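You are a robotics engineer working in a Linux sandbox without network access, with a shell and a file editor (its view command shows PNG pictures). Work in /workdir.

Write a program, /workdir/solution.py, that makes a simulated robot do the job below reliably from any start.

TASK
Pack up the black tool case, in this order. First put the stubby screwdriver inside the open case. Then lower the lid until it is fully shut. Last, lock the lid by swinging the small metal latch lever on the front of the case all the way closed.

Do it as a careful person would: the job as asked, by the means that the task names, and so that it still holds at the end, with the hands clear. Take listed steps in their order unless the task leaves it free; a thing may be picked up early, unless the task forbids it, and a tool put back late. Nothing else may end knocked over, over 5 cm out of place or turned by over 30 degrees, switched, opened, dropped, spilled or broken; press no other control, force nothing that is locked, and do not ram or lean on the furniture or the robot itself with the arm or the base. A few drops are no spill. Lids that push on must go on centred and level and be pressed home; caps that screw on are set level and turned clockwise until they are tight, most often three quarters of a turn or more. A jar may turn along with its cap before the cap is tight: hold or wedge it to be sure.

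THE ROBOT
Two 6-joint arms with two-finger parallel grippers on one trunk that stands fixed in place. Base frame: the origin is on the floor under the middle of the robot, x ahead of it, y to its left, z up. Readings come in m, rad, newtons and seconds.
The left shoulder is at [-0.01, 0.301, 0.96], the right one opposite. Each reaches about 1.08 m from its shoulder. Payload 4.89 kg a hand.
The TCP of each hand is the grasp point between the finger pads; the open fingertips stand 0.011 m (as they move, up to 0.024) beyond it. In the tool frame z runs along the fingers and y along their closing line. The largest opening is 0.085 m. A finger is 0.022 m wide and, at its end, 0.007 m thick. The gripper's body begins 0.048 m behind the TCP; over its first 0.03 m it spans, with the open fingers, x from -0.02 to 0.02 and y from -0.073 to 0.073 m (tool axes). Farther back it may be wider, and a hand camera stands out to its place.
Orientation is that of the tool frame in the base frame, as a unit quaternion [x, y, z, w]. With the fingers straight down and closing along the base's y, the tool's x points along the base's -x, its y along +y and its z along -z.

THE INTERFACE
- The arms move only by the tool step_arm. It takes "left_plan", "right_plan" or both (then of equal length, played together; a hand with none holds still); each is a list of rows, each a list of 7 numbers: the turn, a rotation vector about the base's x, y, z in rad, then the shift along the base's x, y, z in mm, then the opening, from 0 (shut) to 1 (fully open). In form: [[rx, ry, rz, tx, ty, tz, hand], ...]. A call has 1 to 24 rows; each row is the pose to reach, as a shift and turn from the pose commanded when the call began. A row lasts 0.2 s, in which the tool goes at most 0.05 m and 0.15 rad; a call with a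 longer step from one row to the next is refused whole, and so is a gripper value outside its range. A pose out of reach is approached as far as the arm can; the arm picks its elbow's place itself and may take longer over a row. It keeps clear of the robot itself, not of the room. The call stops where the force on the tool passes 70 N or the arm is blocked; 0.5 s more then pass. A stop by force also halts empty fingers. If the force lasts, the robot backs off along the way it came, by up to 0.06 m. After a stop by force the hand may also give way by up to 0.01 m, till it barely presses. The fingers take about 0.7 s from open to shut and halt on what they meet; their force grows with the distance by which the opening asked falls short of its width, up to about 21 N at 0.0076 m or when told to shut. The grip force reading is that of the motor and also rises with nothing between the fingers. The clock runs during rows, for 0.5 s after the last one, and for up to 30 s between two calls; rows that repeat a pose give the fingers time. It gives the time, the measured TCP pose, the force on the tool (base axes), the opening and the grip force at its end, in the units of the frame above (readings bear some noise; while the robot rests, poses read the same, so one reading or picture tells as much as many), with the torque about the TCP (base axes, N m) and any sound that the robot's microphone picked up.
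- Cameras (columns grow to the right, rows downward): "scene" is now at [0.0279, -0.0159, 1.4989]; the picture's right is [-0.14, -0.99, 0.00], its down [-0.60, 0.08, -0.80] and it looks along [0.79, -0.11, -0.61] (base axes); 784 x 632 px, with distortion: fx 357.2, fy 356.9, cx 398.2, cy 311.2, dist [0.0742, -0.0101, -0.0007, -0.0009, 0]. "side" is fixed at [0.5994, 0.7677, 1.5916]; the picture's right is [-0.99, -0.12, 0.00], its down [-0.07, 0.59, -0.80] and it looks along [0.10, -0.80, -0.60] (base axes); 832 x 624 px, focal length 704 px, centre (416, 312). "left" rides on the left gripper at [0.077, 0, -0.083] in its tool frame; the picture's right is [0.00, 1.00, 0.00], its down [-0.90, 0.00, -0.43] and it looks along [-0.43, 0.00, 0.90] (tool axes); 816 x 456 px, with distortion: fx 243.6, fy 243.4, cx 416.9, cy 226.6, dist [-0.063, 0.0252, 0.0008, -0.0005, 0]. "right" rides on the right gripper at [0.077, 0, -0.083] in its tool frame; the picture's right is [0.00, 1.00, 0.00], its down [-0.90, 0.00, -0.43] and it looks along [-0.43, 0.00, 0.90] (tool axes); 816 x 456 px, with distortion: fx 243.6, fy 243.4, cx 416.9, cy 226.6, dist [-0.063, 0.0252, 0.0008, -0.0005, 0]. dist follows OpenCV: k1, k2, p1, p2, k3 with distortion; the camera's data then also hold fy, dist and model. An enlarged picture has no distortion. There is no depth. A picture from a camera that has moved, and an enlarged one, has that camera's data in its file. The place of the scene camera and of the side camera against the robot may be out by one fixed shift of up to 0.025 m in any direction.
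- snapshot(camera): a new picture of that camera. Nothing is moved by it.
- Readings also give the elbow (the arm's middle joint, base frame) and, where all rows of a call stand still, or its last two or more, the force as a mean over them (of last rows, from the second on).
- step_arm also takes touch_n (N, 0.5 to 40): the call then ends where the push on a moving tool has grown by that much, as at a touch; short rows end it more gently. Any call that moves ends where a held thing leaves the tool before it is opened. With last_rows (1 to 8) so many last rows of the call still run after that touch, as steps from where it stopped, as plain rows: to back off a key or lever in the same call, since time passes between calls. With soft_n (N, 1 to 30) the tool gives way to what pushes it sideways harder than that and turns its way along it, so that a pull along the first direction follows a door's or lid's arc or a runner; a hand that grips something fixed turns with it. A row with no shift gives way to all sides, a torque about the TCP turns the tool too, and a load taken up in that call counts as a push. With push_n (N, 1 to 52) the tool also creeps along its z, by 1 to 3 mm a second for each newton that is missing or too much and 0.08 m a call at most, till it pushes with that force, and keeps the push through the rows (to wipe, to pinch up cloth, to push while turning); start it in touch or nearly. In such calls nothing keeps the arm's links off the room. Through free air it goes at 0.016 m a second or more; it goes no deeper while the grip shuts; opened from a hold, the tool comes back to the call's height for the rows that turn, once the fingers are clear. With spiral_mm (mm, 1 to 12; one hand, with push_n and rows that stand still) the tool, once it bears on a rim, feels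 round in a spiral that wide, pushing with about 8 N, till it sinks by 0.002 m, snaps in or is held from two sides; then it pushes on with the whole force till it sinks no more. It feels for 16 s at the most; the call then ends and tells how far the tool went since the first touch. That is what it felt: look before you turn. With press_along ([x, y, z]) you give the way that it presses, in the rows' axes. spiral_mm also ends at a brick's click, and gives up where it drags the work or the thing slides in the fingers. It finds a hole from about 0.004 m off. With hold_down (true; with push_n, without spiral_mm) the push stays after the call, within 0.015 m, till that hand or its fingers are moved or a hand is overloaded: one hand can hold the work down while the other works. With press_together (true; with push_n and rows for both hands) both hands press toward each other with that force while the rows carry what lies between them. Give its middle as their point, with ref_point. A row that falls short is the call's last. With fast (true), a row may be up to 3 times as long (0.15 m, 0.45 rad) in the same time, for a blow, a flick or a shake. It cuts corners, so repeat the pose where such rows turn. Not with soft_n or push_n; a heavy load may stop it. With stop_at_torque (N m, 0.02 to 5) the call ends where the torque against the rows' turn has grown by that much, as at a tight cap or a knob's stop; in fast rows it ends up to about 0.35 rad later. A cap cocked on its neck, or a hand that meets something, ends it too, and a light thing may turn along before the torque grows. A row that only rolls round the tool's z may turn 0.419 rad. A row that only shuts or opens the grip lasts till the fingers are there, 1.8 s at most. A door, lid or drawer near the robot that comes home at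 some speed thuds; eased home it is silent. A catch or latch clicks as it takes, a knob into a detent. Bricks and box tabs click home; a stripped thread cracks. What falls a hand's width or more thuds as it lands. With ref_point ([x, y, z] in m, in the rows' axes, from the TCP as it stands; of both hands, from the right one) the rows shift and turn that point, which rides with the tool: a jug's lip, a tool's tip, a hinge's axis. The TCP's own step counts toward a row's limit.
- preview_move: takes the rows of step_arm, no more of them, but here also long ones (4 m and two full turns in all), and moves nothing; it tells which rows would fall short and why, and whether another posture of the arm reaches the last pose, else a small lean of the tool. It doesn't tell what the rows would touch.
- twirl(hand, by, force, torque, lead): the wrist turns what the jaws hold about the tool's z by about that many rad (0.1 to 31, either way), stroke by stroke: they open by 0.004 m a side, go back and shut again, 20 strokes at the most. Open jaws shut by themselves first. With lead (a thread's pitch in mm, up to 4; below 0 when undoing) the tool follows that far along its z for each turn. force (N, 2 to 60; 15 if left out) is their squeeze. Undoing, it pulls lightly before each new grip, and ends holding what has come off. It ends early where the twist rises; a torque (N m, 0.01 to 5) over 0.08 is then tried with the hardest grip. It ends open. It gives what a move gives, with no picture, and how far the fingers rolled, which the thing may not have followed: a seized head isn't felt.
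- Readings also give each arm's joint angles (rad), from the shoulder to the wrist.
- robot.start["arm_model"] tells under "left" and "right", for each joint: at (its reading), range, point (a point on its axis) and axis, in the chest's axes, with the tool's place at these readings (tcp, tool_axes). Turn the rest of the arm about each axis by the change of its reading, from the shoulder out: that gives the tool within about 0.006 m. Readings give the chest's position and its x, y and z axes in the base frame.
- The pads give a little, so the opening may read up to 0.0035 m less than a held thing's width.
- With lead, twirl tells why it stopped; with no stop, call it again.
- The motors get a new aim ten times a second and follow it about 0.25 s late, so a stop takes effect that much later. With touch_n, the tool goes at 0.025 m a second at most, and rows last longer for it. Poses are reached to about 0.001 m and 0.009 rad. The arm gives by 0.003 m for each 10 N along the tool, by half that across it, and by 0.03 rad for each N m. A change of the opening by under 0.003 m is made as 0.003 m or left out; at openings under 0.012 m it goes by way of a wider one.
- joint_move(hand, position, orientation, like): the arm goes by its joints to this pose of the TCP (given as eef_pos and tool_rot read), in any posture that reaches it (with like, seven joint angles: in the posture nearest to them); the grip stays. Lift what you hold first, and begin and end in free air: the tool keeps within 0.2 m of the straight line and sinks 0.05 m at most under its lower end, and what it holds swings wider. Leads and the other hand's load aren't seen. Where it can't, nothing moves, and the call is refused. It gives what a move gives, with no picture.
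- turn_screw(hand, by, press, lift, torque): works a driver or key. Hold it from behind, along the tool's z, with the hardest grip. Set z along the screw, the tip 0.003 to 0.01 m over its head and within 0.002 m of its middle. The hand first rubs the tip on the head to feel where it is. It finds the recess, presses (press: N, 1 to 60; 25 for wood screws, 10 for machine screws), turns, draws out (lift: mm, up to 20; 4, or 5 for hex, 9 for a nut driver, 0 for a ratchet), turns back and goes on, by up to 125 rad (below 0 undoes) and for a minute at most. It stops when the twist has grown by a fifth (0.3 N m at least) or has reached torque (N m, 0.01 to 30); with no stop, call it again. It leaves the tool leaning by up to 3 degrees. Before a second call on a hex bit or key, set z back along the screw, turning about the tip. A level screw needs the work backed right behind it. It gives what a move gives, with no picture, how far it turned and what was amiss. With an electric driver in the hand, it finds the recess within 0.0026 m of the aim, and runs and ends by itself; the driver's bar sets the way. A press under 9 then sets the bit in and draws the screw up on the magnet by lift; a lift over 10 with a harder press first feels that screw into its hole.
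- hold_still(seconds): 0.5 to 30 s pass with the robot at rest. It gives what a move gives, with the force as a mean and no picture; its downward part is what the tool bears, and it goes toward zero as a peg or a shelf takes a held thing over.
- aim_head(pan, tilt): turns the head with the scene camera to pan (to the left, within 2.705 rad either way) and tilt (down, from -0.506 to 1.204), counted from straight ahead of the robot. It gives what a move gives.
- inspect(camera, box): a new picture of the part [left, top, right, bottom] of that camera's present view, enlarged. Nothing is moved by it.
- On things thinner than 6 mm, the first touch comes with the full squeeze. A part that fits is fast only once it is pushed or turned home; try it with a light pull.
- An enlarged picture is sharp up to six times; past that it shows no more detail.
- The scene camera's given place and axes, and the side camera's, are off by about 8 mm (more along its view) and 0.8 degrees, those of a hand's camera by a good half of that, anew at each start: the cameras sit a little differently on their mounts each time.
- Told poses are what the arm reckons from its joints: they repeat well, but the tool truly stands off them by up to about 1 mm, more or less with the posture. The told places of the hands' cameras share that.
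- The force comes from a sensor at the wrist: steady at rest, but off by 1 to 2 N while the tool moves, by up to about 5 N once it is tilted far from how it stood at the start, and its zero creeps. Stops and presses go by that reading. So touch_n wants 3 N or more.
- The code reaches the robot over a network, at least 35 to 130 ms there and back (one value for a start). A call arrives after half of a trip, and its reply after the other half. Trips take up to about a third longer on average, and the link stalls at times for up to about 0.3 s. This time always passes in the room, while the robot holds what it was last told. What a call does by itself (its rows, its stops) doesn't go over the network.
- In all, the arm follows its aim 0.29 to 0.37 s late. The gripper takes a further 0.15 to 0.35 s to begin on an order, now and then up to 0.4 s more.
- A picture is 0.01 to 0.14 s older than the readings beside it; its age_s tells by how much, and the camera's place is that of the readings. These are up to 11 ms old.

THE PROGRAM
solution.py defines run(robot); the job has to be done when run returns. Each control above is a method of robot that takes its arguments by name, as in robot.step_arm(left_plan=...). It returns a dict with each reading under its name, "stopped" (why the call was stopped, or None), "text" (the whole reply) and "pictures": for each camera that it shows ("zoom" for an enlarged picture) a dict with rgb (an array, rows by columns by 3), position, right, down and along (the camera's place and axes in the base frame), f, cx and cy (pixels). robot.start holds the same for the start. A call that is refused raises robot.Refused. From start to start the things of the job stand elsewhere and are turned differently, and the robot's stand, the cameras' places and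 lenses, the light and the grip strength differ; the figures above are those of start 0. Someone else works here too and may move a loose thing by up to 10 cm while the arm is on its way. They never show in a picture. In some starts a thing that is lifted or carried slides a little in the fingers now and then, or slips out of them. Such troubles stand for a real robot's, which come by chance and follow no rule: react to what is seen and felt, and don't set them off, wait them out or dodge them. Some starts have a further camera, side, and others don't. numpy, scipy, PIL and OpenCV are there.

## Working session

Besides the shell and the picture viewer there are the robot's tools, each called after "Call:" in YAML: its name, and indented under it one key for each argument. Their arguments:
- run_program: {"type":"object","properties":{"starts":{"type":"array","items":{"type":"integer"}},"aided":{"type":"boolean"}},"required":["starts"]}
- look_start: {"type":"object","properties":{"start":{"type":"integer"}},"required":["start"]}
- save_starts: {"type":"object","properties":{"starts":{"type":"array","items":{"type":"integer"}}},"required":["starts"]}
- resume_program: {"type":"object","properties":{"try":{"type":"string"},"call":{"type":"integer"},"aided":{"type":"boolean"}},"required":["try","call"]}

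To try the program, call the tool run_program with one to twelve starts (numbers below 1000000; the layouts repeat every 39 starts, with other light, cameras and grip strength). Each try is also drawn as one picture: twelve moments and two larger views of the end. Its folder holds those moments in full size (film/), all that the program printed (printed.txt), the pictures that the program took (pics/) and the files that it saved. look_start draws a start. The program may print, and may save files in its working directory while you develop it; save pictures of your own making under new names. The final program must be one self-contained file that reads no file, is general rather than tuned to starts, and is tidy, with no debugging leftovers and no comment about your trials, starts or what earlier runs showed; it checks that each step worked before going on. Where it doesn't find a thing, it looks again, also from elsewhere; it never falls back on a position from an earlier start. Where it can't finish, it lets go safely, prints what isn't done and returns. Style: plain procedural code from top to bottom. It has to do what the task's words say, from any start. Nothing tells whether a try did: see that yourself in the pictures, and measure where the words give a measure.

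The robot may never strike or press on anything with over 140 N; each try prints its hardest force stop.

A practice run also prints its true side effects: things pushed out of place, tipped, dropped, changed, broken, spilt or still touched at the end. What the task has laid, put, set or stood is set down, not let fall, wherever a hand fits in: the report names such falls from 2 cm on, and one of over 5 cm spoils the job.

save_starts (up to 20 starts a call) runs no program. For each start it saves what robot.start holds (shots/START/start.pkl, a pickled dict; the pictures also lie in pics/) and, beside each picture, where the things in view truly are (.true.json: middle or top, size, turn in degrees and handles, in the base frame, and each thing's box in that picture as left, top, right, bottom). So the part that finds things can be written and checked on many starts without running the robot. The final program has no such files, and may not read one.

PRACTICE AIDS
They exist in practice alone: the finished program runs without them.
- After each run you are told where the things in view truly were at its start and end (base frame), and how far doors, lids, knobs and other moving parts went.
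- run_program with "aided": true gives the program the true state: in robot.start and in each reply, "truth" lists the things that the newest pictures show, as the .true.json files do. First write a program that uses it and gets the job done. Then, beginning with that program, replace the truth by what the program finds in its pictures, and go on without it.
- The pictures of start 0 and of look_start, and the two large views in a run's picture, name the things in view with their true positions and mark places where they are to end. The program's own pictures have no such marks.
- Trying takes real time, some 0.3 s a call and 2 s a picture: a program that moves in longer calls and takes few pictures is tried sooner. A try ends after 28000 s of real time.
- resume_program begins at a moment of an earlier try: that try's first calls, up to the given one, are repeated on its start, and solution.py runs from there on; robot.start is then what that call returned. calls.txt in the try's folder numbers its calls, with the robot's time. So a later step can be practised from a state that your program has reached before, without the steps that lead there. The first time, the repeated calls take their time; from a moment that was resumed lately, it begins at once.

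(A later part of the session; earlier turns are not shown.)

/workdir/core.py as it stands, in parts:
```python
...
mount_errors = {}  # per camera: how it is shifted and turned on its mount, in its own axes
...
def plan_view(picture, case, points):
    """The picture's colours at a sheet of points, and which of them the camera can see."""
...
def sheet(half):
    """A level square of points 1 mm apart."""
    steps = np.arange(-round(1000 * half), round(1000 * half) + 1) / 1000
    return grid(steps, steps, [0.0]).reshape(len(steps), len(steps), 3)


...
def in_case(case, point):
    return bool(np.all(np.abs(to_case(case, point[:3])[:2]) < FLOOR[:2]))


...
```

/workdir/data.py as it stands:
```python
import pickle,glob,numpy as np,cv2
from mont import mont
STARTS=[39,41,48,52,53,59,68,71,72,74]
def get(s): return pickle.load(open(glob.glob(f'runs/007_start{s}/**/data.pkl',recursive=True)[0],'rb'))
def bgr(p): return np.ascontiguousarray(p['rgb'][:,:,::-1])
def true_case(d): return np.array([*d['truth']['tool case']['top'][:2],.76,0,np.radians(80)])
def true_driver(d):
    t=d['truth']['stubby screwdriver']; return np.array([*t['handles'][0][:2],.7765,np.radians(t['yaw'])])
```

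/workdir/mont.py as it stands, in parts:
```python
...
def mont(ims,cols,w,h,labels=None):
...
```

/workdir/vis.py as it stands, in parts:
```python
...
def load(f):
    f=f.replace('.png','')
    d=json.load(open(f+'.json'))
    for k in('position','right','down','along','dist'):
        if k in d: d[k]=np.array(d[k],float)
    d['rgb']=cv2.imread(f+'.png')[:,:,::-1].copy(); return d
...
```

View /workdir/runs/008_start0/film.png

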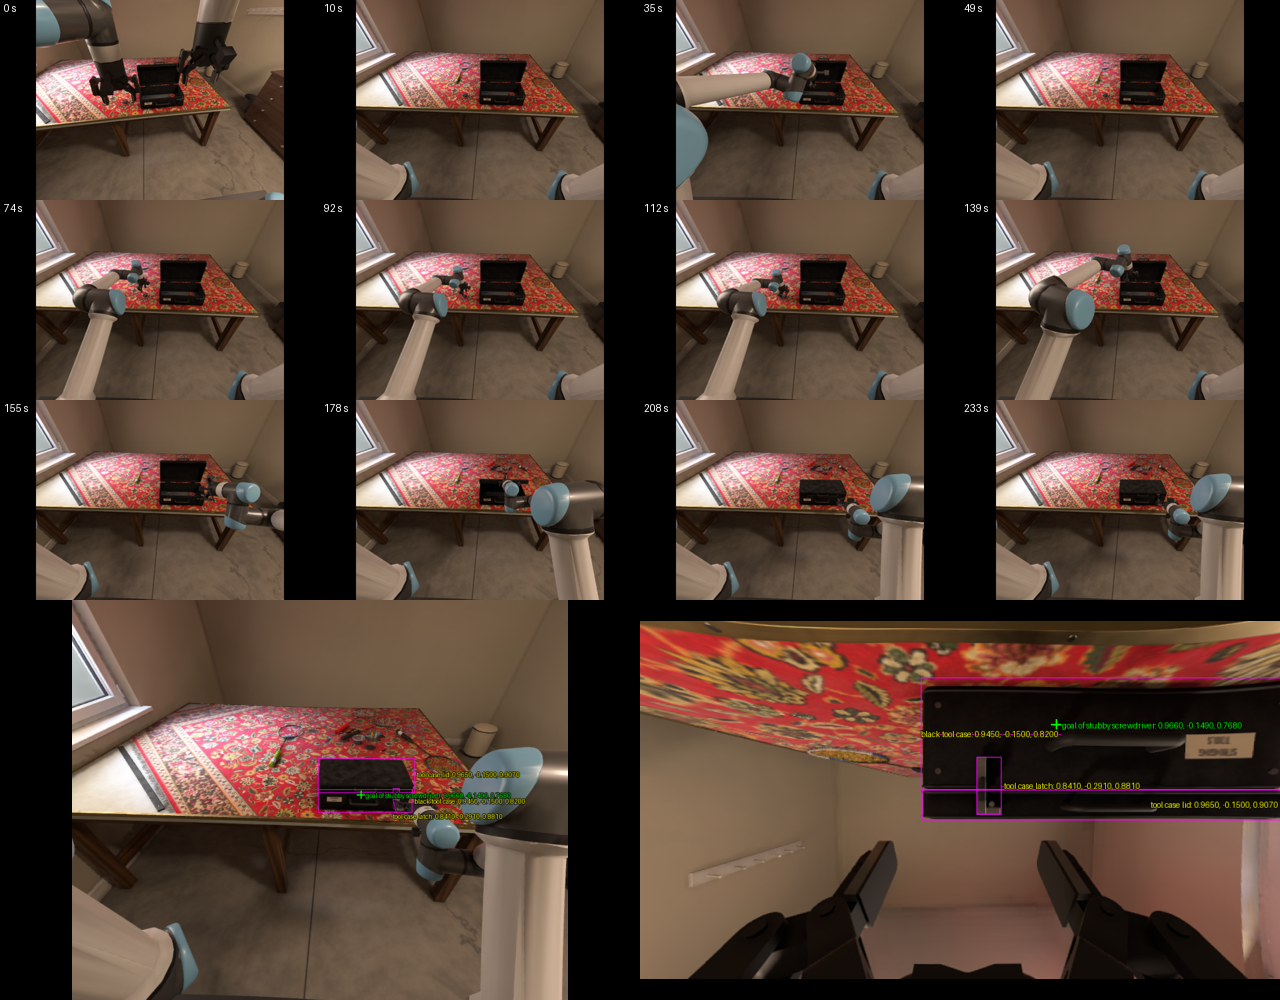

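```bash
cd /workdir && for s in 1 9 20 23 32; do echo == $s; sed -n '/^  pick_up/,/^shut_lid/p' runs/008_start$s/log.txt | grep -v "^ *\(plan_grasp\|spot_scr\|find_scr\|pick_up\)" | sed "s/'name': 'stubby screwdriver', //; s/the force on the tool changed.*/touch/; s/, <(3, 3)>//g" | cut -c1-150; done
```

```text
== 1
    -> ([0.     0.     0.0101], ([0.7495 0.2253 0.7873]), ([ 0.7685 -0.1316  0.7953]))  cpu 0.2
    69.5 L 15  [0.7503 0.2255 0.8662] F [-0.2, 0.0, 0.2] w 0.0583  
    -> [0.7495 0.2243 0.7772 4.7124] 0.40/0.47 0.16/0.18 0.14/0.29 0.13/0.14 cpu 1.2
    72.0 L 2  [0.7496 0.2246 0.8278] F [-0.3, -0.1, 0.4] w 0.0583  
    75.5 L 14 T4 [0.7494 0.2244 0.7875] F [0.0, 0.5, -0.1] w 0.0583  
    77.4 L 3  [0.7495 0.2245 0.7878] F [0.3, 0.6, 0.4] w 0.036  
    TRUTH {'yaw': -90.0, 'tilt': 1, 'handles': [[0.749, 0.225, 0.815]]}
    79.1 L 5  [0.7489 0.2238 0.8269] F [0.1, 0.0, -1.0] w 0.036  
  -> (left, ([0.     0.     0.0101], ([0.7495 0.2253 0.7873]), ([ 0.7685 -0.1316  0.7953])))  cpu 1.6
  TRUTH {'yaw': 49.0, 'tilt': 0, 'handles': [[0.738, -0.132, 0.949]]}
  84.7 L 24  [ 0.7387 -0.1313  0.9611] F [0.1, 0.3, -0.5] w 0.036  
  TRUTH {'yaw': 48.0, 'tilt': 0, 'handles': [[0.767, -0.133, 0.824]]}
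  86.2 L 4  [ 0.7685 -0.1323  0.8357] F [-0.1, 0.2, -0.2] w 0.036  
  set_down (., left, [ 0.7685 -0.1316  0.7953])
    TRUTH {'yaw': 48.0, 'tilt': 1, 'handles': [[0.768, -0.132, 0.784]]}
    91.3 L 23 T3 [ 0.7688 -0.1311  0.7957] F [0.0, 0.3, 0.5] w 0.036 stopped in row 22 (left hand): touch
    TRUTH {'yaw': 48.0, 'tilt': 0, 'handles': [[0.768, -0.132, 0.784]]}
    93.0 L 3  [ 0.7688 -0.1311  0.7957] F [0.1, 0.0, 0.2] w 0.0497  
    95.1 L 7  [ 0.7688 -0.1314  0.8451] F [0.1, 0.4, 0.0] w 0.0497  
  -> True  cpu 0.0
    98.4 L 10  [ 0.7327 -0.1032  1.0419] F [0.0, 0.0, -0.4] w 0.0852  
    -> [ 0.7675 -0.1333  0.7852  0.8901] 0.38/0.44 0.32/0.28 0.31/0.31 0.31/0.33 cpu 2.8
  -> [ 0.7675 -0.1333  0.7852  0.8901]  cpu 3.0
-> True  cpu 10.2
shut_lid (., [ 0.7685 -0.1516  0.7607 -0.0023  1.3971])
== 9
    -> ([3.1416 0.     0.0163], ([0.9737 0.1159 0.7928]), ([ 0.9159 -0.123   0.8051]))  cpu 0.3
    74.7 L 20  [0.9568 0.1311 0.8701] F [0.7, 0.9, -0.9] w 0.0583  
    -> [0.9761 0.1109 0.7771 0.8378] 0.56/0.56 0.22/0.54 0.13/0.46 0.09/0.16 cpu 1.3
    77.7 L 3  [0.9647 0.1218 0.8314] F [1.0, 0.4, -0.1] w 0.0583  
    81.3 L 14 T4 [0.9729 0.1139 0.7927] F [1.3, 0.4, -0.2] w 0.0583  
    TRUTH {'yaw': 48.0, 'tilt': 0, 'handles': [[0.977, 0.112, 0.776]]}
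    83.7 L 3  [0.9729 0.114  0.7929] F [1.3, 0.4, 0.2] w 0.0352  
    TRUTH {'yaw': 48.0, 'tilt': 1, 'handles': [[0.969, 0.119, 0.815]]}
    85.6 L 5  [0.9645 0.1208 0.8316] F [0.5, 0.5, -1.4] w 0.0352  
  -> (left, ([3.1416 0.     0.0163], ([0.9737 0.1159 0.7928]), ([ 0.9159 -0.123   0.8051])))  cpu 1.8
  TRUTH {'yaw': 30.0, 'tilt': 13, 'handles': [[0.921, -0.13, 0.83]]}
  89.2 L 14  [ 0.9158 -0.1234  0.8453] F [1.9, 0.7, -0.9] w 0.0352  
  set_down (., left, [ 0.9159 -0.123   0.8051])
    TRUTH {'yaw': 30.0, 'tilt': 14, 'handles': [[0.922, -0.129, 0.786]]}
    94.6 L 23 T3 [ 0.9162 -0.1226  0.8007] F [1.2, 0.7, -0.4] w 0.0352  
    TRUTH {'yaw': 29.0, 'tilt': 0, 'handles': [[0.924, -0.133, 0.784]]}
    96.6 L 3  [ 0.9162 -0.1226  0.8011] F [1.4, 0.8, 1.4] w 0.0499  
    98.8 L 7  [ 0.9061 -0.1055  0.8488] F [1.8, 0.4, -1.0] w 0.0499  
  -> True  cpu 0.0
    104.5 L 24  [ 0.8412 -0.081   1.0412] F [1.4, -0.3, -1.3] w 0.0851  
    105.9 L 3  [ 0.836  -0.0789  1.03  ] F [0.8, 0.3, -0.6] w 0.0851  
    -> [ 0.9248 -0.1334  0.7851  0.576 ] 0.37/0.45 0.31/0.29 0.31/0.24 0.30/0.34 cpu 2.0
  -> [ 0.9248 -0.1334  0.7851  0.576 ]  cpu 2.2
-> True  cpu 9.0
shut_lid (., [ 0.92   -0.1501  0.7606 -0.0001  1.3944])
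== 20
    -> ([0.     0.     0.0163], ([0.9805 0.2261 0.7925]), ([ 0.8819 -0.0281  0.8009]))  cpu 0.2
    72.5 L 23  [0.972  0.2465 0.8698] F [-0.8, 0.6, 0.7] w 0.0583  
    -> [0.9813 0.223  0.7768 3.194 ] 0.52/0.54 0.13/0.31 0.10/0.28 0.10/0.30 cpu 1.4
    75.7 L 3  [0.9754 0.2374 0.831 ] F [-0.4, 0.2, 0.6] w 0.0583  
    79.3 L 14 T4 [0.9794 0.2266 0.7925] F [-0.5, 0.4, 0.5] w 0.0583  
    TRUTH {'yaw': -173.0, 'tilt': 0, 'handles': [[0.982, 0.224, 0.776]]}
    81.1 L 3  [0.9795 0.2267 0.7928] F [-0.5, 0.2, 0.8] w 0.0403  
    TRUTH {'yaw': -173.0, 'tilt': 1, 'handles': [[0.978, 0.234, 0.813]]}
    83.1 L 5  [0.9751 0.2374 0.8301] F [-0.5, -0.1, -1.2] w 0.0403  
    set_down (., left, [0.9795 0.2271 0.7925])
      TRUTH {'yaw': -172.0, 'tilt': 1, 'handles': [[0.982, 0.226, 0.776]]}
      88.1 L 22 T3 [0.9788 0.2284 0.7927] F [-0.1, 0.1, 0.6] w 0.0403 stopped in row 22 (left hand): touch
      TRUTH {'yaw': -171.0, 'tilt': 0, 'handles': [[0.982, 0.226, 0.776]]}
      89.9 L 3  [0.9788 0.2285 0.7926] F [-0.4, 0.5, 0.5] w 0.05  
      92.1 L 7  [0.9756 0.2372 0.8413] F [-0.7, 0.4, 0.5] w 0.05  
    -> False  cpu 0.0
  -> (None, None)  cpu 1.9
    98.5 L 24  [0.9242 0.2586 1.036 ] F [0.5, -0.1, 0.2] w 0.0853  
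    -> [0.9823 0.225  0.7768 3.2463] 0.44/0.58 0.30/0.32 0.21/0.26 0.21/0.29 cpu 2.4
  -> [0.9823 0.225  0.7768 3.2463]  cpu 2.6
    -> ([3.1416 0.     0.0163], ([0.981  0.2293 0.7925]), ([ 0.865  -0.0263  0.8003]))  cpu 0.2
    104.1 L 7  [0.9743 0.2508 0.8701] F [-0.8, 0.1, 0.7] w 0.058  
    -> [0.9823 0.224  0.7768 3.2463] 0.46/0.59 0.22/0.43 0.20/0.26 0.07/0.34 cpu 1.2
    106.9 L 3  [0.9788 0.2395 0.8308] F [-0.6, 0.5, 0.2] w 0.058  
    110.5 L 14 T4 [0.9803 0.2278 0.7927] F [-0.1, 0.7, 0.2] w 0.058  
    TRUTH {'yaw': -172.0, 'tilt': 0, 'handles': [[0.982, 0.225, 0.776]]}
    112.5 L 3  [0.9803 0.2281 0.7928] F [-0.3, 0.2, 0.7] w 0.0385  
    TRUTH {'yaw': -172.0, 'tilt': 0, 'handles': [[0.98, 0.234, 0.814]]}
    114.4 L 5  [0.978  0.2382 0.8309] F [-0.6, 0.2, -0.8] w 0.0385  
  -> (left, ([3.1416 0.     0.0163], ([0.981  0.2293 0.7925]), ([ 0.865  -0.0263  0.8003])))  cpu 1.5
  TRUTH {'yaw': 57.0, 'tilt': 35, 'handles': [[0.844, 0.005, 0.944]]}
  120.1 L 24  [0.8394 0.0097 0.9599] F [-0.4, 0.3, -0.6] w 0.0385  
  TRUTH {'yaw': 39.0, 'tilt': 36, 'handles': [[0.869, -0.031, 0.824]]}
  122.3 L 7  [ 0.8649 -0.0258  0.8406] F [-0.3, 0.5, -0.3] w 0.0385  
  set_down (., left, [ 0.865  -0.0263  0.8003])
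    TRUTH {'yaw': 39.0, 'tilt': 36, 'handles': [[0.869, -0.031, 0.786]]}
    127.4 L 23 T3 [ 0.8648 -0.0262  0.802 ] F [0.1, 0.5, 0.7] w 0.0385 stopped in row 22 (left hand): touch
    TRUTH {'yaw': 38.0, 'tilt': 42, 'handles': [[0.869, -0.028, 0.786]]}
    129.2 L 3  [ 0.8648 -0.0262  0.802 ] F [-0.2, 0.2, 0.6] w 0.05  
    131.2 L 6  [ 0.8556 -0.0168  0.8479] F [-0.4, 0.6, -0.1] w 0.05  
  -> True  cpu 0.0
    136.9 L 24  [0.8301 0.004  1.0412] F [-0.6, 0.2, 0.0] w 0.0853  
    137.9 L 1  [0.83   0.0026 1.0411] F [-0.1, 0.3, 0.2] w 0.0853  
    -> [ 0.8699 -0.0288  0.7848  0.6283] 0.59/0.59 0.32/0.33 0.31/0.34 0.30/0.28 cpu 1.7
  -> [ 0.8699 -0.0288  0.7848  0.6283]  cpu 1.9
-> True  cpu 13.3
shut_lid (., [ 0.869  -0.0502  0.7603  0.0038  1.3954])
== 23
    -> ([0.     0.     0.0118], ([0.9498 0.2273 0.7847]), ([ 0.9536 -0.0666  0.8015]))  cpu 1.6
    TRUTH {'yaw': -93.0, 'tilt': 0, 'handles': [[0.988, 0.176, 0.776]]}
    73.7 L 15  [0.9439 0.2275 0.8643] F [-0.2, 0.1, 0.5] w 0.0585  
    look (., left, <(4, 3)>)
    -> None 0.10/0.10 0.09/0.11 0.07/0.07 0.07/0.07 cpu 1.2
  -> (None, None)  cpu 3.0
    TRUTH {'yaw': -95.0, 'tilt': 0, 'handles': [[1.009, 0.145, 0.776]]}
    79.6 L 15  [0.9162 0.2567 1.0382] F [-0.5, 0.5, -0.2] w 0.0853  
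    -> [1.0106 0.1463 0.773  4.5029] 0.38/0.48 0.13/0.16 0.13/0.16 0.13/0.12 cpu 1.9
  -> [1.0106 0.1463 0.773  4.5029]  cpu 2.1
    -> ([0.     0.     0.0183], ([1.0045 0.1476 0.7902]), ([ 0.9513 -0.0643  0.8007]))  cpu 1.9
    88.1 L 16  [0.9777 0.1535 0.865 ] F [0.3, 0.1, -0.3] w 0.0585  
    -> [1.0106 0.1453 0.773  4.5553] 0.45/0.54 0.13/0.21 0.12/0.43 0.08/0.19 cpu 2.4
    91.8 L 2  [0.9908 0.1499 0.828 ] F [-0.4, -0.4, -0.3] w 0.0585  
    95.3 L 14 T4 [1.0044 0.1463 0.7899] F [-1.3, -0.5, -0.5] w 0.0585  
    TRUTH {'yaw': -96.0, 'tilt': 0, 'handles': [[1.01, 0.145, 0.776]]}
    97.2 L 3  [1.0044 0.1463 0.79  ] F [-1.1, -0.4, -0.2] w 0.036  
    TRUTH {'yaw': -97.0, 'tilt': 0, 'handles': [[0.996, 0.148, 0.814]]}
    99.1 L 6  [0.9911 0.1495 0.8278] F [-1.0, -0.3, -1.4] w 0.036  
  -> (left, ([0.     0.     0.0183], ([1.0045 0.1476 0.7902]), ([ 0.9513 -0.0643  0.8007])))  cpu 4.5
  TRUTH {'yaw': -130.0, 'tilt': 10, 'handles': [[0.958, -0.071, 0.828]]}
  102.5 L 13  [ 0.9522 -0.0648  0.8416] F [-0.9, 1.0, -1.7] w 0.036  
  set_down (., left, [ 0.9513 -0.0643  0.8007])
    TRUTH {'yaw': -130.0, 'tilt': 10, 'handles': [[0.957, -0.07, 0.786]]}
    107.9 L 23 T3 [ 0.9509 -0.064   0.7988] F [-0.4, -0.3, 0.4] w 0.036 stopped in row 23 (left hand): touch
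    TRUTH {'yaw': -130.0, 'tilt': 0, 'handles': [[0.959, -0.071, 0.784]]}
    109.6 L 3  [ 0.9505 -0.0642  0.7996] F [-0.8, 0.4, 1.9] w 0.0507  
    TRUTH {'yaw': -129.0, 'tilt': 0, 'handles': [[0.957, -0.071, 0.784]]}
    TRUTH {'name': 'tool case lid', 'handles': [[1.061, -0.15, 1.138]], 'now': 80.1}
    TRUTH {'name': 'tool case latch', 'handles': [[0.835, -0.32, 0.857]], 'now': 80.0}
    111.9 L 7  [ 0.9384 -0.0502  0.8435] F [5.4, -0.8, -4.4] w 0.0503  
  -> True  cpu 0.0
    117.5 L 24  [ 0.871  -0.0194  1.0368] F [0.3, -0.2, -0.3] w 0.0853  
    118.4 L 1  [ 0.872  -0.0202  1.0269] F [-0.4, 0.1, 0.2] w 0.0853  
    -> [ 0.9582 -0.0698  0.781   3.9794] 0.39/0.43 0.30/0.30 0.29/0.36 0.28/0.26 cpu 1.6
  -> [ 0.9582 -0.0698  0.781   3.9794]  cpu 1.8
-> True  cpu 16.3
shut_lid (., [ 0.9728 -0.1507  0.7565  0.0004  1.3956])
== 32
    -> ([3.1416 0.     0.0183], ([1.0204 0.2043 0.7964]), ([ 0.9262 -0.1232  0.8068]))  cpu 0.5
    74.3 L 13  [0.9951 0.2132 0.8708] F [-0.7, 1.1, 1.6] w 0.0583  
    -> [1.0283 0.2023 0.7792 4.3982] 0.52/0.52 0.15/0.35 0.14/0.39 0.10/0.36 cpu 1.2
    77.0 L 2  [1.0089 0.2082 0.8342] F [-0.7, 1.7, 1.3] w 0.0583  
    81.5 L 14 T4 [1.0225 0.204  0.7966] F [-0.8, 0.9, 1.5] w 0.0583  
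    TRUTH {'yaw': -106.0, 'tilt': 0, 'handles': [[1.029, 0.201, 0.776]]}
    83.3 L 3  [1.0224 0.2037 0.7965] F [-0.3, 0.5, 1.2] w 0.036  
    TRUTH {'yaw': -106.0, 'tilt': 1, 'handles': [[1.016, 0.206, 0.814]]}
    85.1 L 5  [1.0099 0.2086 0.8343] F [-0.4, 0.2, 0.2] w 0.036  
  -> (left, ([3.1416 0.     0.0183], ([1.0204 0.2043 0.7964]), ([ 0.9262 -0.1232  0.8068])))  cpu 1.9
  TRUTH {'yaw': 115.0, 'tilt': 39, 'handles': [[0.894, -0.014, 0.942]]}
  90.8 L 24  [ 0.8872 -0.0092  0.9625] F [-0.5, 1.3, 1.0] w 0.036  
  TRUTH {'yaw': 46.0, 'tilt': 50, 'handles': [[0.935, -0.129, 0.828]]}
  94.4 L 14  [ 0.9265 -0.1229  0.8472] F [-1.7, 1.5, -0.5] w 0.036  
  set_down (., left, [ 0.9262 -0.1232  0.8068])
    TRUTH {'yaw': 45.0, 'tilt': 50, 'handles': [[0.935, -0.13, 0.786]]}
    99.8 L 23 T3 [ 0.9263 -0.1235  0.8054] F [0.7, 1.0, 2.1] w 0.036 stopped in row 23 (left hand): touch
    TRUTH {'yaw': 46.0, 'tilt': 42, 'handles': [[0.937, -0.131, 0.786]]}
    101.6 L 3  [ 0.9263 -0.1235  0.8054] F [0.0, 1.2, 1.4] w 0.0499  
    103.8 L 7  [ 0.9123 -0.1092  0.8515] F [0.4, 0.6, 0.9] w 0.0499  
  -> True  cpu 0.0
    109.5 L 24  [ 0.8238 -0.0702  1.0233] F [-1.2, 1.2, 1.9] w 0.0853  
    -> [ 0.9375 -0.1329  0.7872  0.8378] 0.51/0.49 0.35/0.36 0.33/0.31 0.33/0.25 cpu 2.2
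  -> [ 0.9375 -0.1329  0.7872  0.8378]  cpu 2.4
-> True  cpu 9.6
shut_lid (., [ 0.9177 -0.1497  0.7627  0.0008  1.3953])
```

```bash
cd /workdir && cat > t9.py <<'EOF'
from t2 import *
import sys
def spots(pattern):
    for f in sorted(glob.glob(f'runs/{pattern}/pics.pkl')):
        for p in pickle.load(open(f,'rb')):
            if 'spot' in p and 'stubby screwdriver' in p['truth']:
                mount_errors.update(p['mounts']); yield f.split('/')[1],p,p['spot'][0],true_driver(p)
if __name__=='__main__':
  ims=[];i2=[]
  for n,p,c,t in spots(sys.argv[1]):
    if in_case(c,t):
        col,seen=plan_view(p,c,np.r_[p['spot'][1][:2],.7845]+sheet(.2))
        ims.append((255*(col[70:330,:,::-1]/255)**.6*(.5+.5*seen[70:330,:,None])).astype(np.uint8))
  cv2.imwrite('v/a.png',mont(ims,3,600,390))
EOF
python3 t9.py '008*'
```

```text
(no output)
```

View /workdir/v/a.png

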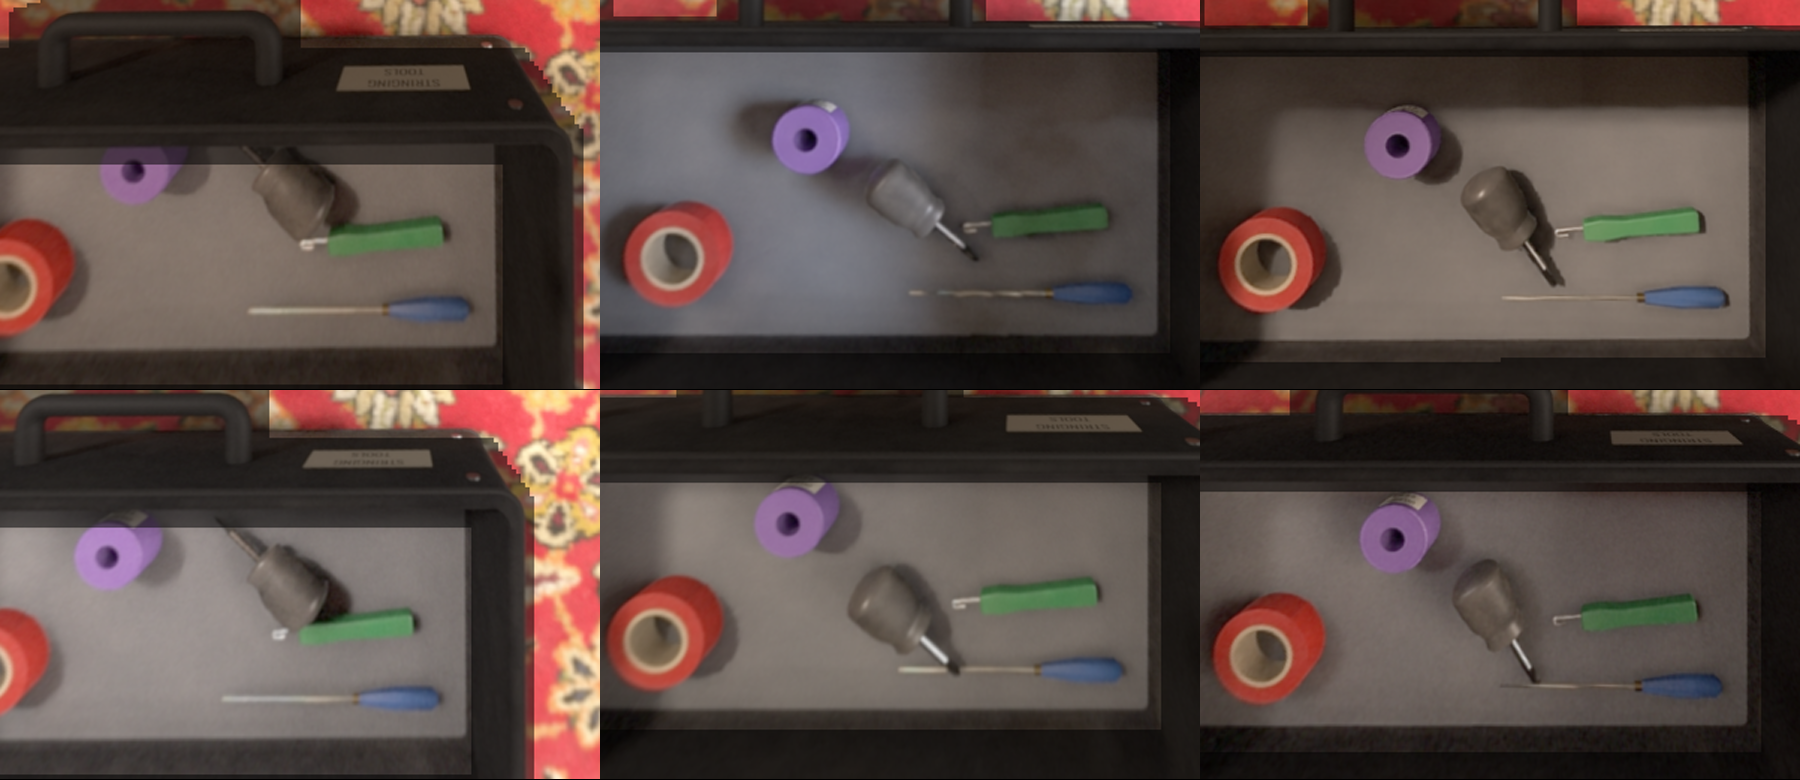

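```bash
cd /workdir && cat > t10.py <<'EOF'
from t2 import *
ims=[]
for f in sorted(glob.glob('runs/008*/pics.pkl')):
    P=pickle.load(open(f,'rb'))
    for p in P[-2:]: ims.append((255*(bgr(p)/255)**.6).astype(np.uint8)[::-1,::-1])
cv2.imwrite('v/a.png',mont(ims,4,460,300))
EOF
python3 t10.py
```

```text
(no output)
```

View /workdir/v/a.png

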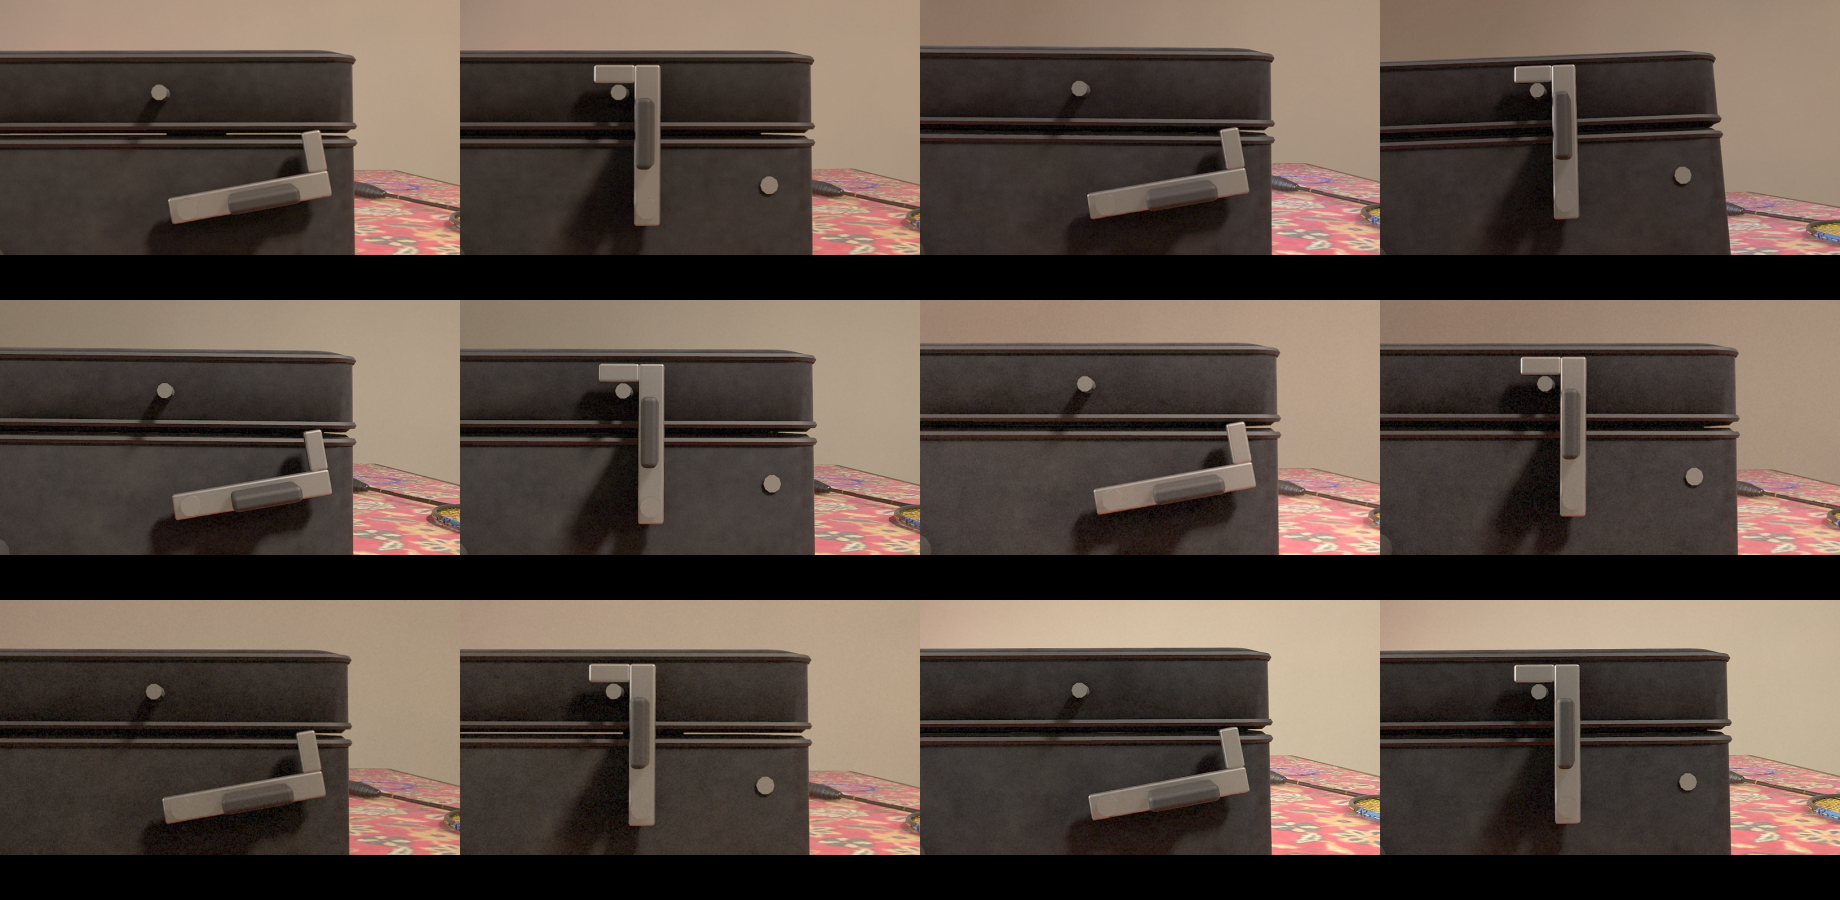

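```bash
cd /workdir && for s in 1 23; do echo == $s; sed -n '/^shut_lid/,$p' runs/008_start$s/log.txt | sed "s/the force on the tool changed.*/touch/; s/, <(3, 3)>//g" | cut -c1-170; done; tail -12 runs/008_start1/calls.txt | cut -c1-200
```

```text
== 1
shut_lid (., [ 0.7685 -0.1516  0.7607 -0.0023  1.3971])
  106.8 L 23  [0.45   0.6195 1.25  ] F [-0.4, 0.0, -0.3] w 0.0852  
  110.0 R 11  [ 0.5579 -0.3798  1.1562] F [-1.3, 1.2, 2.6] w 0.0852  
  114.2 R 16  [ 0.463  -0.2385  1.1371] F [-0.4, 0.8, 2.6] w 0.0852  
  fit_case ((pic12:scene, pic13:right, pic14:right), [ 0.7685 -0.1516  0.7607 -0.0023  1.3971])
  -> ([ 0.7684 -0.1522  0.7605 -0.0036  1.3954], 0.9091)  cpu 1.7
  lower_lid (., [ 0.7684 -0.1522  0.7605 -0.0036  1.3954])
    122.8 R 24  [ 0.725  -0.17    1.1596] F [0.2, 1.2, 2.3] w 0.0245  
    124.9 R 7  [ 0.7928 -0.152   1.1653] F [0.1, 0.9, 2.5] w 0.0245  
    128.1 R 13 T4 [ 0.8495 -0.1524  1.1436] F [0.3, 0.6, 2.5] w 0.0245  
    TRUTH {'name': 'tool case lid', 'handles': [[0.863, -0.15, 1.138]], 'now': 80.3}
    130.7 R 3  [ 0.85   -0.1526  1.1422] F [0.7, 1.5, -1.5] w 0.0079  
    TRUTH {'name': 'tool case lid', 'handles': [[0.669, -0.15, 1.02]], 'now': 28.3}
    136.1 R 24  [ 0.6538 -0.1526  1.0257] F [3.3, -1.1, 2.7] w 0.0079  
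    TRUTH {'name': 'tool case lid', 'handles': [[0.633, -0.15, 0.929]], 'now': 6.5}
    138.6 R 9  [ 0.6184 -0.1522  0.9352] F [-0.3, -2.4, 2.5] w 0.0079  
    TRUTH {'name': 'tool case lid', 'handles': [[0.629, -0.15, 0.901]], 'now': 0.3}
    143.1 R 21 T10 [ 0.615  -0.1522  0.9073] F [-3.0, -3.8, 2.2] w 0.0079 stopped in row 19 (right hand): touch
    TRUTH {'name': 'tool case lid', 'handles': [[0.629, -0.15, 0.9]], 'now': -0.0}
    146.1 R 3  [ 0.615  -0.1522  0.9054] F [0.2, 0.7, 2.4] w 0.0245  
    147.7 R 5  [ 0.5614 -0.1502  0.927 ] F [0.3, 0.4, 2.4] w 0.0245  
  -> None  cpu 0.2
  152.9 R 22  [ 0.4493 -0.62    1.2494] F [0.1, 0.1, -0.1] w 0.0245  
  157.5 R 11  [ 0.5586 -0.3797  1.0874] F [-1.1, 1.3, 3.0] w 0.0847  
  162.0 R 17  [ 0.4565 -0.1816  1.075 ] F [-0.2, 0.7, 2.2] w 0.0847  
  fit_case ((pic15:scene, pic16:right, pic17:right), [ 0.7684 -0.1522  0.7605 -0.0036  0.0084])
  -> ([ 0.767  -0.1525  0.7617 -0.0032  0.0011], 0.9761)  cpu 1.2
-> True  cpu 4.2
lock_latch (., [ 0.767  -0.1525  0.7617 -0.0032  0.0011])
  169.2 R 24  [ 0.5339 -0.3079  0.9958] F [0.5, 0.4, 2.5] w 0.0847  
  170.5 R 2  [ 0.5355 -0.3081  0.9232] F [0.1, 0.8, 2.4] w 0.0847  
  swing_latch (., [ 0.767  -0.1525  0.7617 -0.0032  0.0011])
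    172.7 R 6  [ 0.5515 -0.3269  0.8416] F [0.0, 1.0, 2.8] w 0.0  
    176.0 R 13 T4 [ 0.6114 -0.3278  0.8405] F [-0.2, 1.0, 2.4] w 0.0  
    TRUTH {'name': 'tool case latch', 'handles': [[0.636, -0.307, 0.876]], 'now': 32.6}
    181.5 R 24 T5 [ 0.6118 -0.3237  0.8777] F [-0.7, 0.0, 1.2] w 0.0  
    TRUTH {'name': 'tool case latch', 'handles': [[0.636, -0.291, 0.881]], 'now': -0.0}
    185.9 R 24 T5 [ 0.6118 -0.3059  0.8929] F [0.6, -0.5, 2.4] w 0.0 stopped in row 19 (right hand): touch
    187.5 R 9 T5 [ 0.6117 -0.3059  0.893 ] F [0.5, -0.3, 2.9] w 0.0 stopped in row 5 (right hand): touch
    188.8 R 3  [ 0.6121 -0.3135  0.8932] F [0.3, 0.9, 2.8] w 0.0  
    190.3 R 4  [ 0.552  -0.3131  0.8936] F [0.7, 0.3, 2.2] w 0.0  
  -> None  cpu 0.1
  192.8 R 5  [ 0.5373 -0.3084  0.9206] F [0.3, 0.3, 2.5] w 0.0852  
-> True  cpu 0.4
== 23
shut_lid (., [ 0.9728 -0.1507  0.7565  0.0004  1.3956])
  125.3 L 22  [0.4493 0.6196 1.2493] F [0.5, -1.0, 0.1] w 0.0853  
  128.9 R 13  [ 0.7619 -0.3786  1.1509] F [0.1, 1.0, 1.1] w 0.0853  
  133.3 R 16  [ 0.6484 -0.2394  1.104 ] F [-0.1, 1.0, 1.6] w 0.0853  
  fit_case ((pic14:scene, pic15:right, pic16:right), [ 0.9728 -0.1507  0.7565  0.0004  1.3956])
  -> ([ 0.9715 -0.1509  0.7561  0.0037  1.3966], 0.9067)  cpu 1.9
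  lower_lid (., [ 0.9715 -0.1509  0.7561  0.0037  1.3966])
    142.1 R 24  [ 0.9461 -0.164   1.1526] F [-1.4, 1.6, 1.0] w 0.0245  
    143.8 R 5  [ 0.9961 -0.1509  1.1611] F [-0.7, 0.6, 1.1] w 0.0245  
    TRUTH {'name': 'tool case lid', 'handles': [[1.062, -0.15, 1.138]], 'now': 80.4}
    147.1 R 13 T4 [ 1.0515 -0.1499  1.1393] F [-1.8, 1.3, 3.4] w 0.0241  
    TRUTH {'name': 'tool case lid', 'handles': [[1.061, -0.15, 1.138]], 'now': 80.2}
    149.0 R 3  [ 1.0518 -0.1498  1.1406] F [0.2, 0.8, 5.9] w 0.0075  
    TRUTH {'name': 'tool case lid', 'handles': [[0.864, -0.151, 1.013]], 'now': 26.4}
    154.5 R 24  [ 0.8571 -0.1506  1.0153] F [-2.5, 3.4, 1.4] w 0.0075  
    TRUTH {'name': 'tool case lid', 'handles': [[0.831, -0.151, 0.927]], 'now': 6.0}
    157.0 R 9  [ 0.8238 -0.1509  0.9299] F [1.4, 6.5, 0.9] w 0.0075  
    TRUTH {'name': 'tool case lid', 'handles': [[0.828, -0.151, 0.9]], 'now': -0.0}
    161.4 R 21 T10 [ 0.8199 -0.1509  0.9033] F [2.4, 5.2, 2.7] w 0.0075 stopped in row 19 (right hand): touch
    163.4 R 3  [ 0.8199 -0.1508  0.9033] F [-1.0, 0.4, 2.5] w 0.0241  
    165.2 R 5  [ 0.7631 -0.1538  0.9261] F [-0.1, 1.0, 1.5] w 0.0241  
  -> None  cpu 0.2
  170.2 R 21  [ 0.4501 -0.6192  1.2503] F [-0.8, 0.1, 0.2] w 0.0241  
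  174.6 R 13  [ 0.761  -0.3797  1.0823] F [0.0, 0.6, 1.0] w 0.0853  
  179.0 R 16  [ 0.6474 -0.2384  1.0352] F [-0.4, 0.7, 0.9] w 0.0853  
  fit_case ((pic17:scene, pic18:right, pic19:right), [ 0.9715 -0.1509  0.7561  0.0037  0.0105])
  -> ([ 0.9707 -0.1512  0.7574  0.004   0.0004], 0.9720)  cpu 1.2
-> True  cpu 4.3
lock_latch (., [ 0.9707 -0.1512  0.7574  0.004   0.0004])
  184.7 R 16  [ 0.7388 -0.3084  0.9195] F [-1.7, 1.1, 1.2] w 0.0853  
  swing_latch (., [ 0.9707 -0.1512  0.7574  0.004   0.0004])
    187.9 R 5  [ 0.7568 -0.3277  0.8364] F [-1.4, 0.4, 1.5] w 0.0  
    191.0 R 12 T4 [ 0.8175 -0.3269  0.8363] F [-2.0, 0.5, 0.7] w 0.0  
    TRUTH {'name': 'tool case latch', 'handles': [[0.835, -0.306, 0.877]], 'now': 30.2}
    196.6 R 24 T5 [ 0.8161 -0.3231  0.8734] F [-1.7, -0.4, -0.3] w 0.0  
    TRUTH {'name': 'tool case latch', 'handles': [[0.835, -0.292, 0.881]], 'now': -0.0}
    200.8 R 24 T5 [ 0.8168 -0.3083  0.8886] F [-1.4, -0.1, 1.1] w 0.0 stopped in row 18 (right hand): touch
    202.2 R 10 T5 [ 0.8168 -0.3083  0.8886] F [-1.4, 0.3, 0.9] w 0.0 stopped in row 4 (right hand): touch
    203.2 R 2  [ 0.817  -0.3156  0.8889] F [-1.0, 0.9, 1.4] w 0.0  
    204.7 R 4  [ 0.7564 -0.3165  0.8894] F [-1.0, 0.7, 1.1] w 0.0  
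  -> None  cpu 0.1
  207.1 R 3  [ 0.7396 -0.3083  0.9192] F [-1.2, 0.8, 0.7] w 0.0853  
-> True  cpu 0.4
76 170.6 s snapshot
77 170.7 s inspect
78 172.7 s step_arm
79 176.0 s step_arm
80 181.5 s step_arm
81 185.9 s step_arm
82 187.5 s step_arm
83 188.8 s step_arm
84 190.3 s step_arm
85 192.8 s step_arm
86 192.9 s snapshot
87 193.1 s inspect
```

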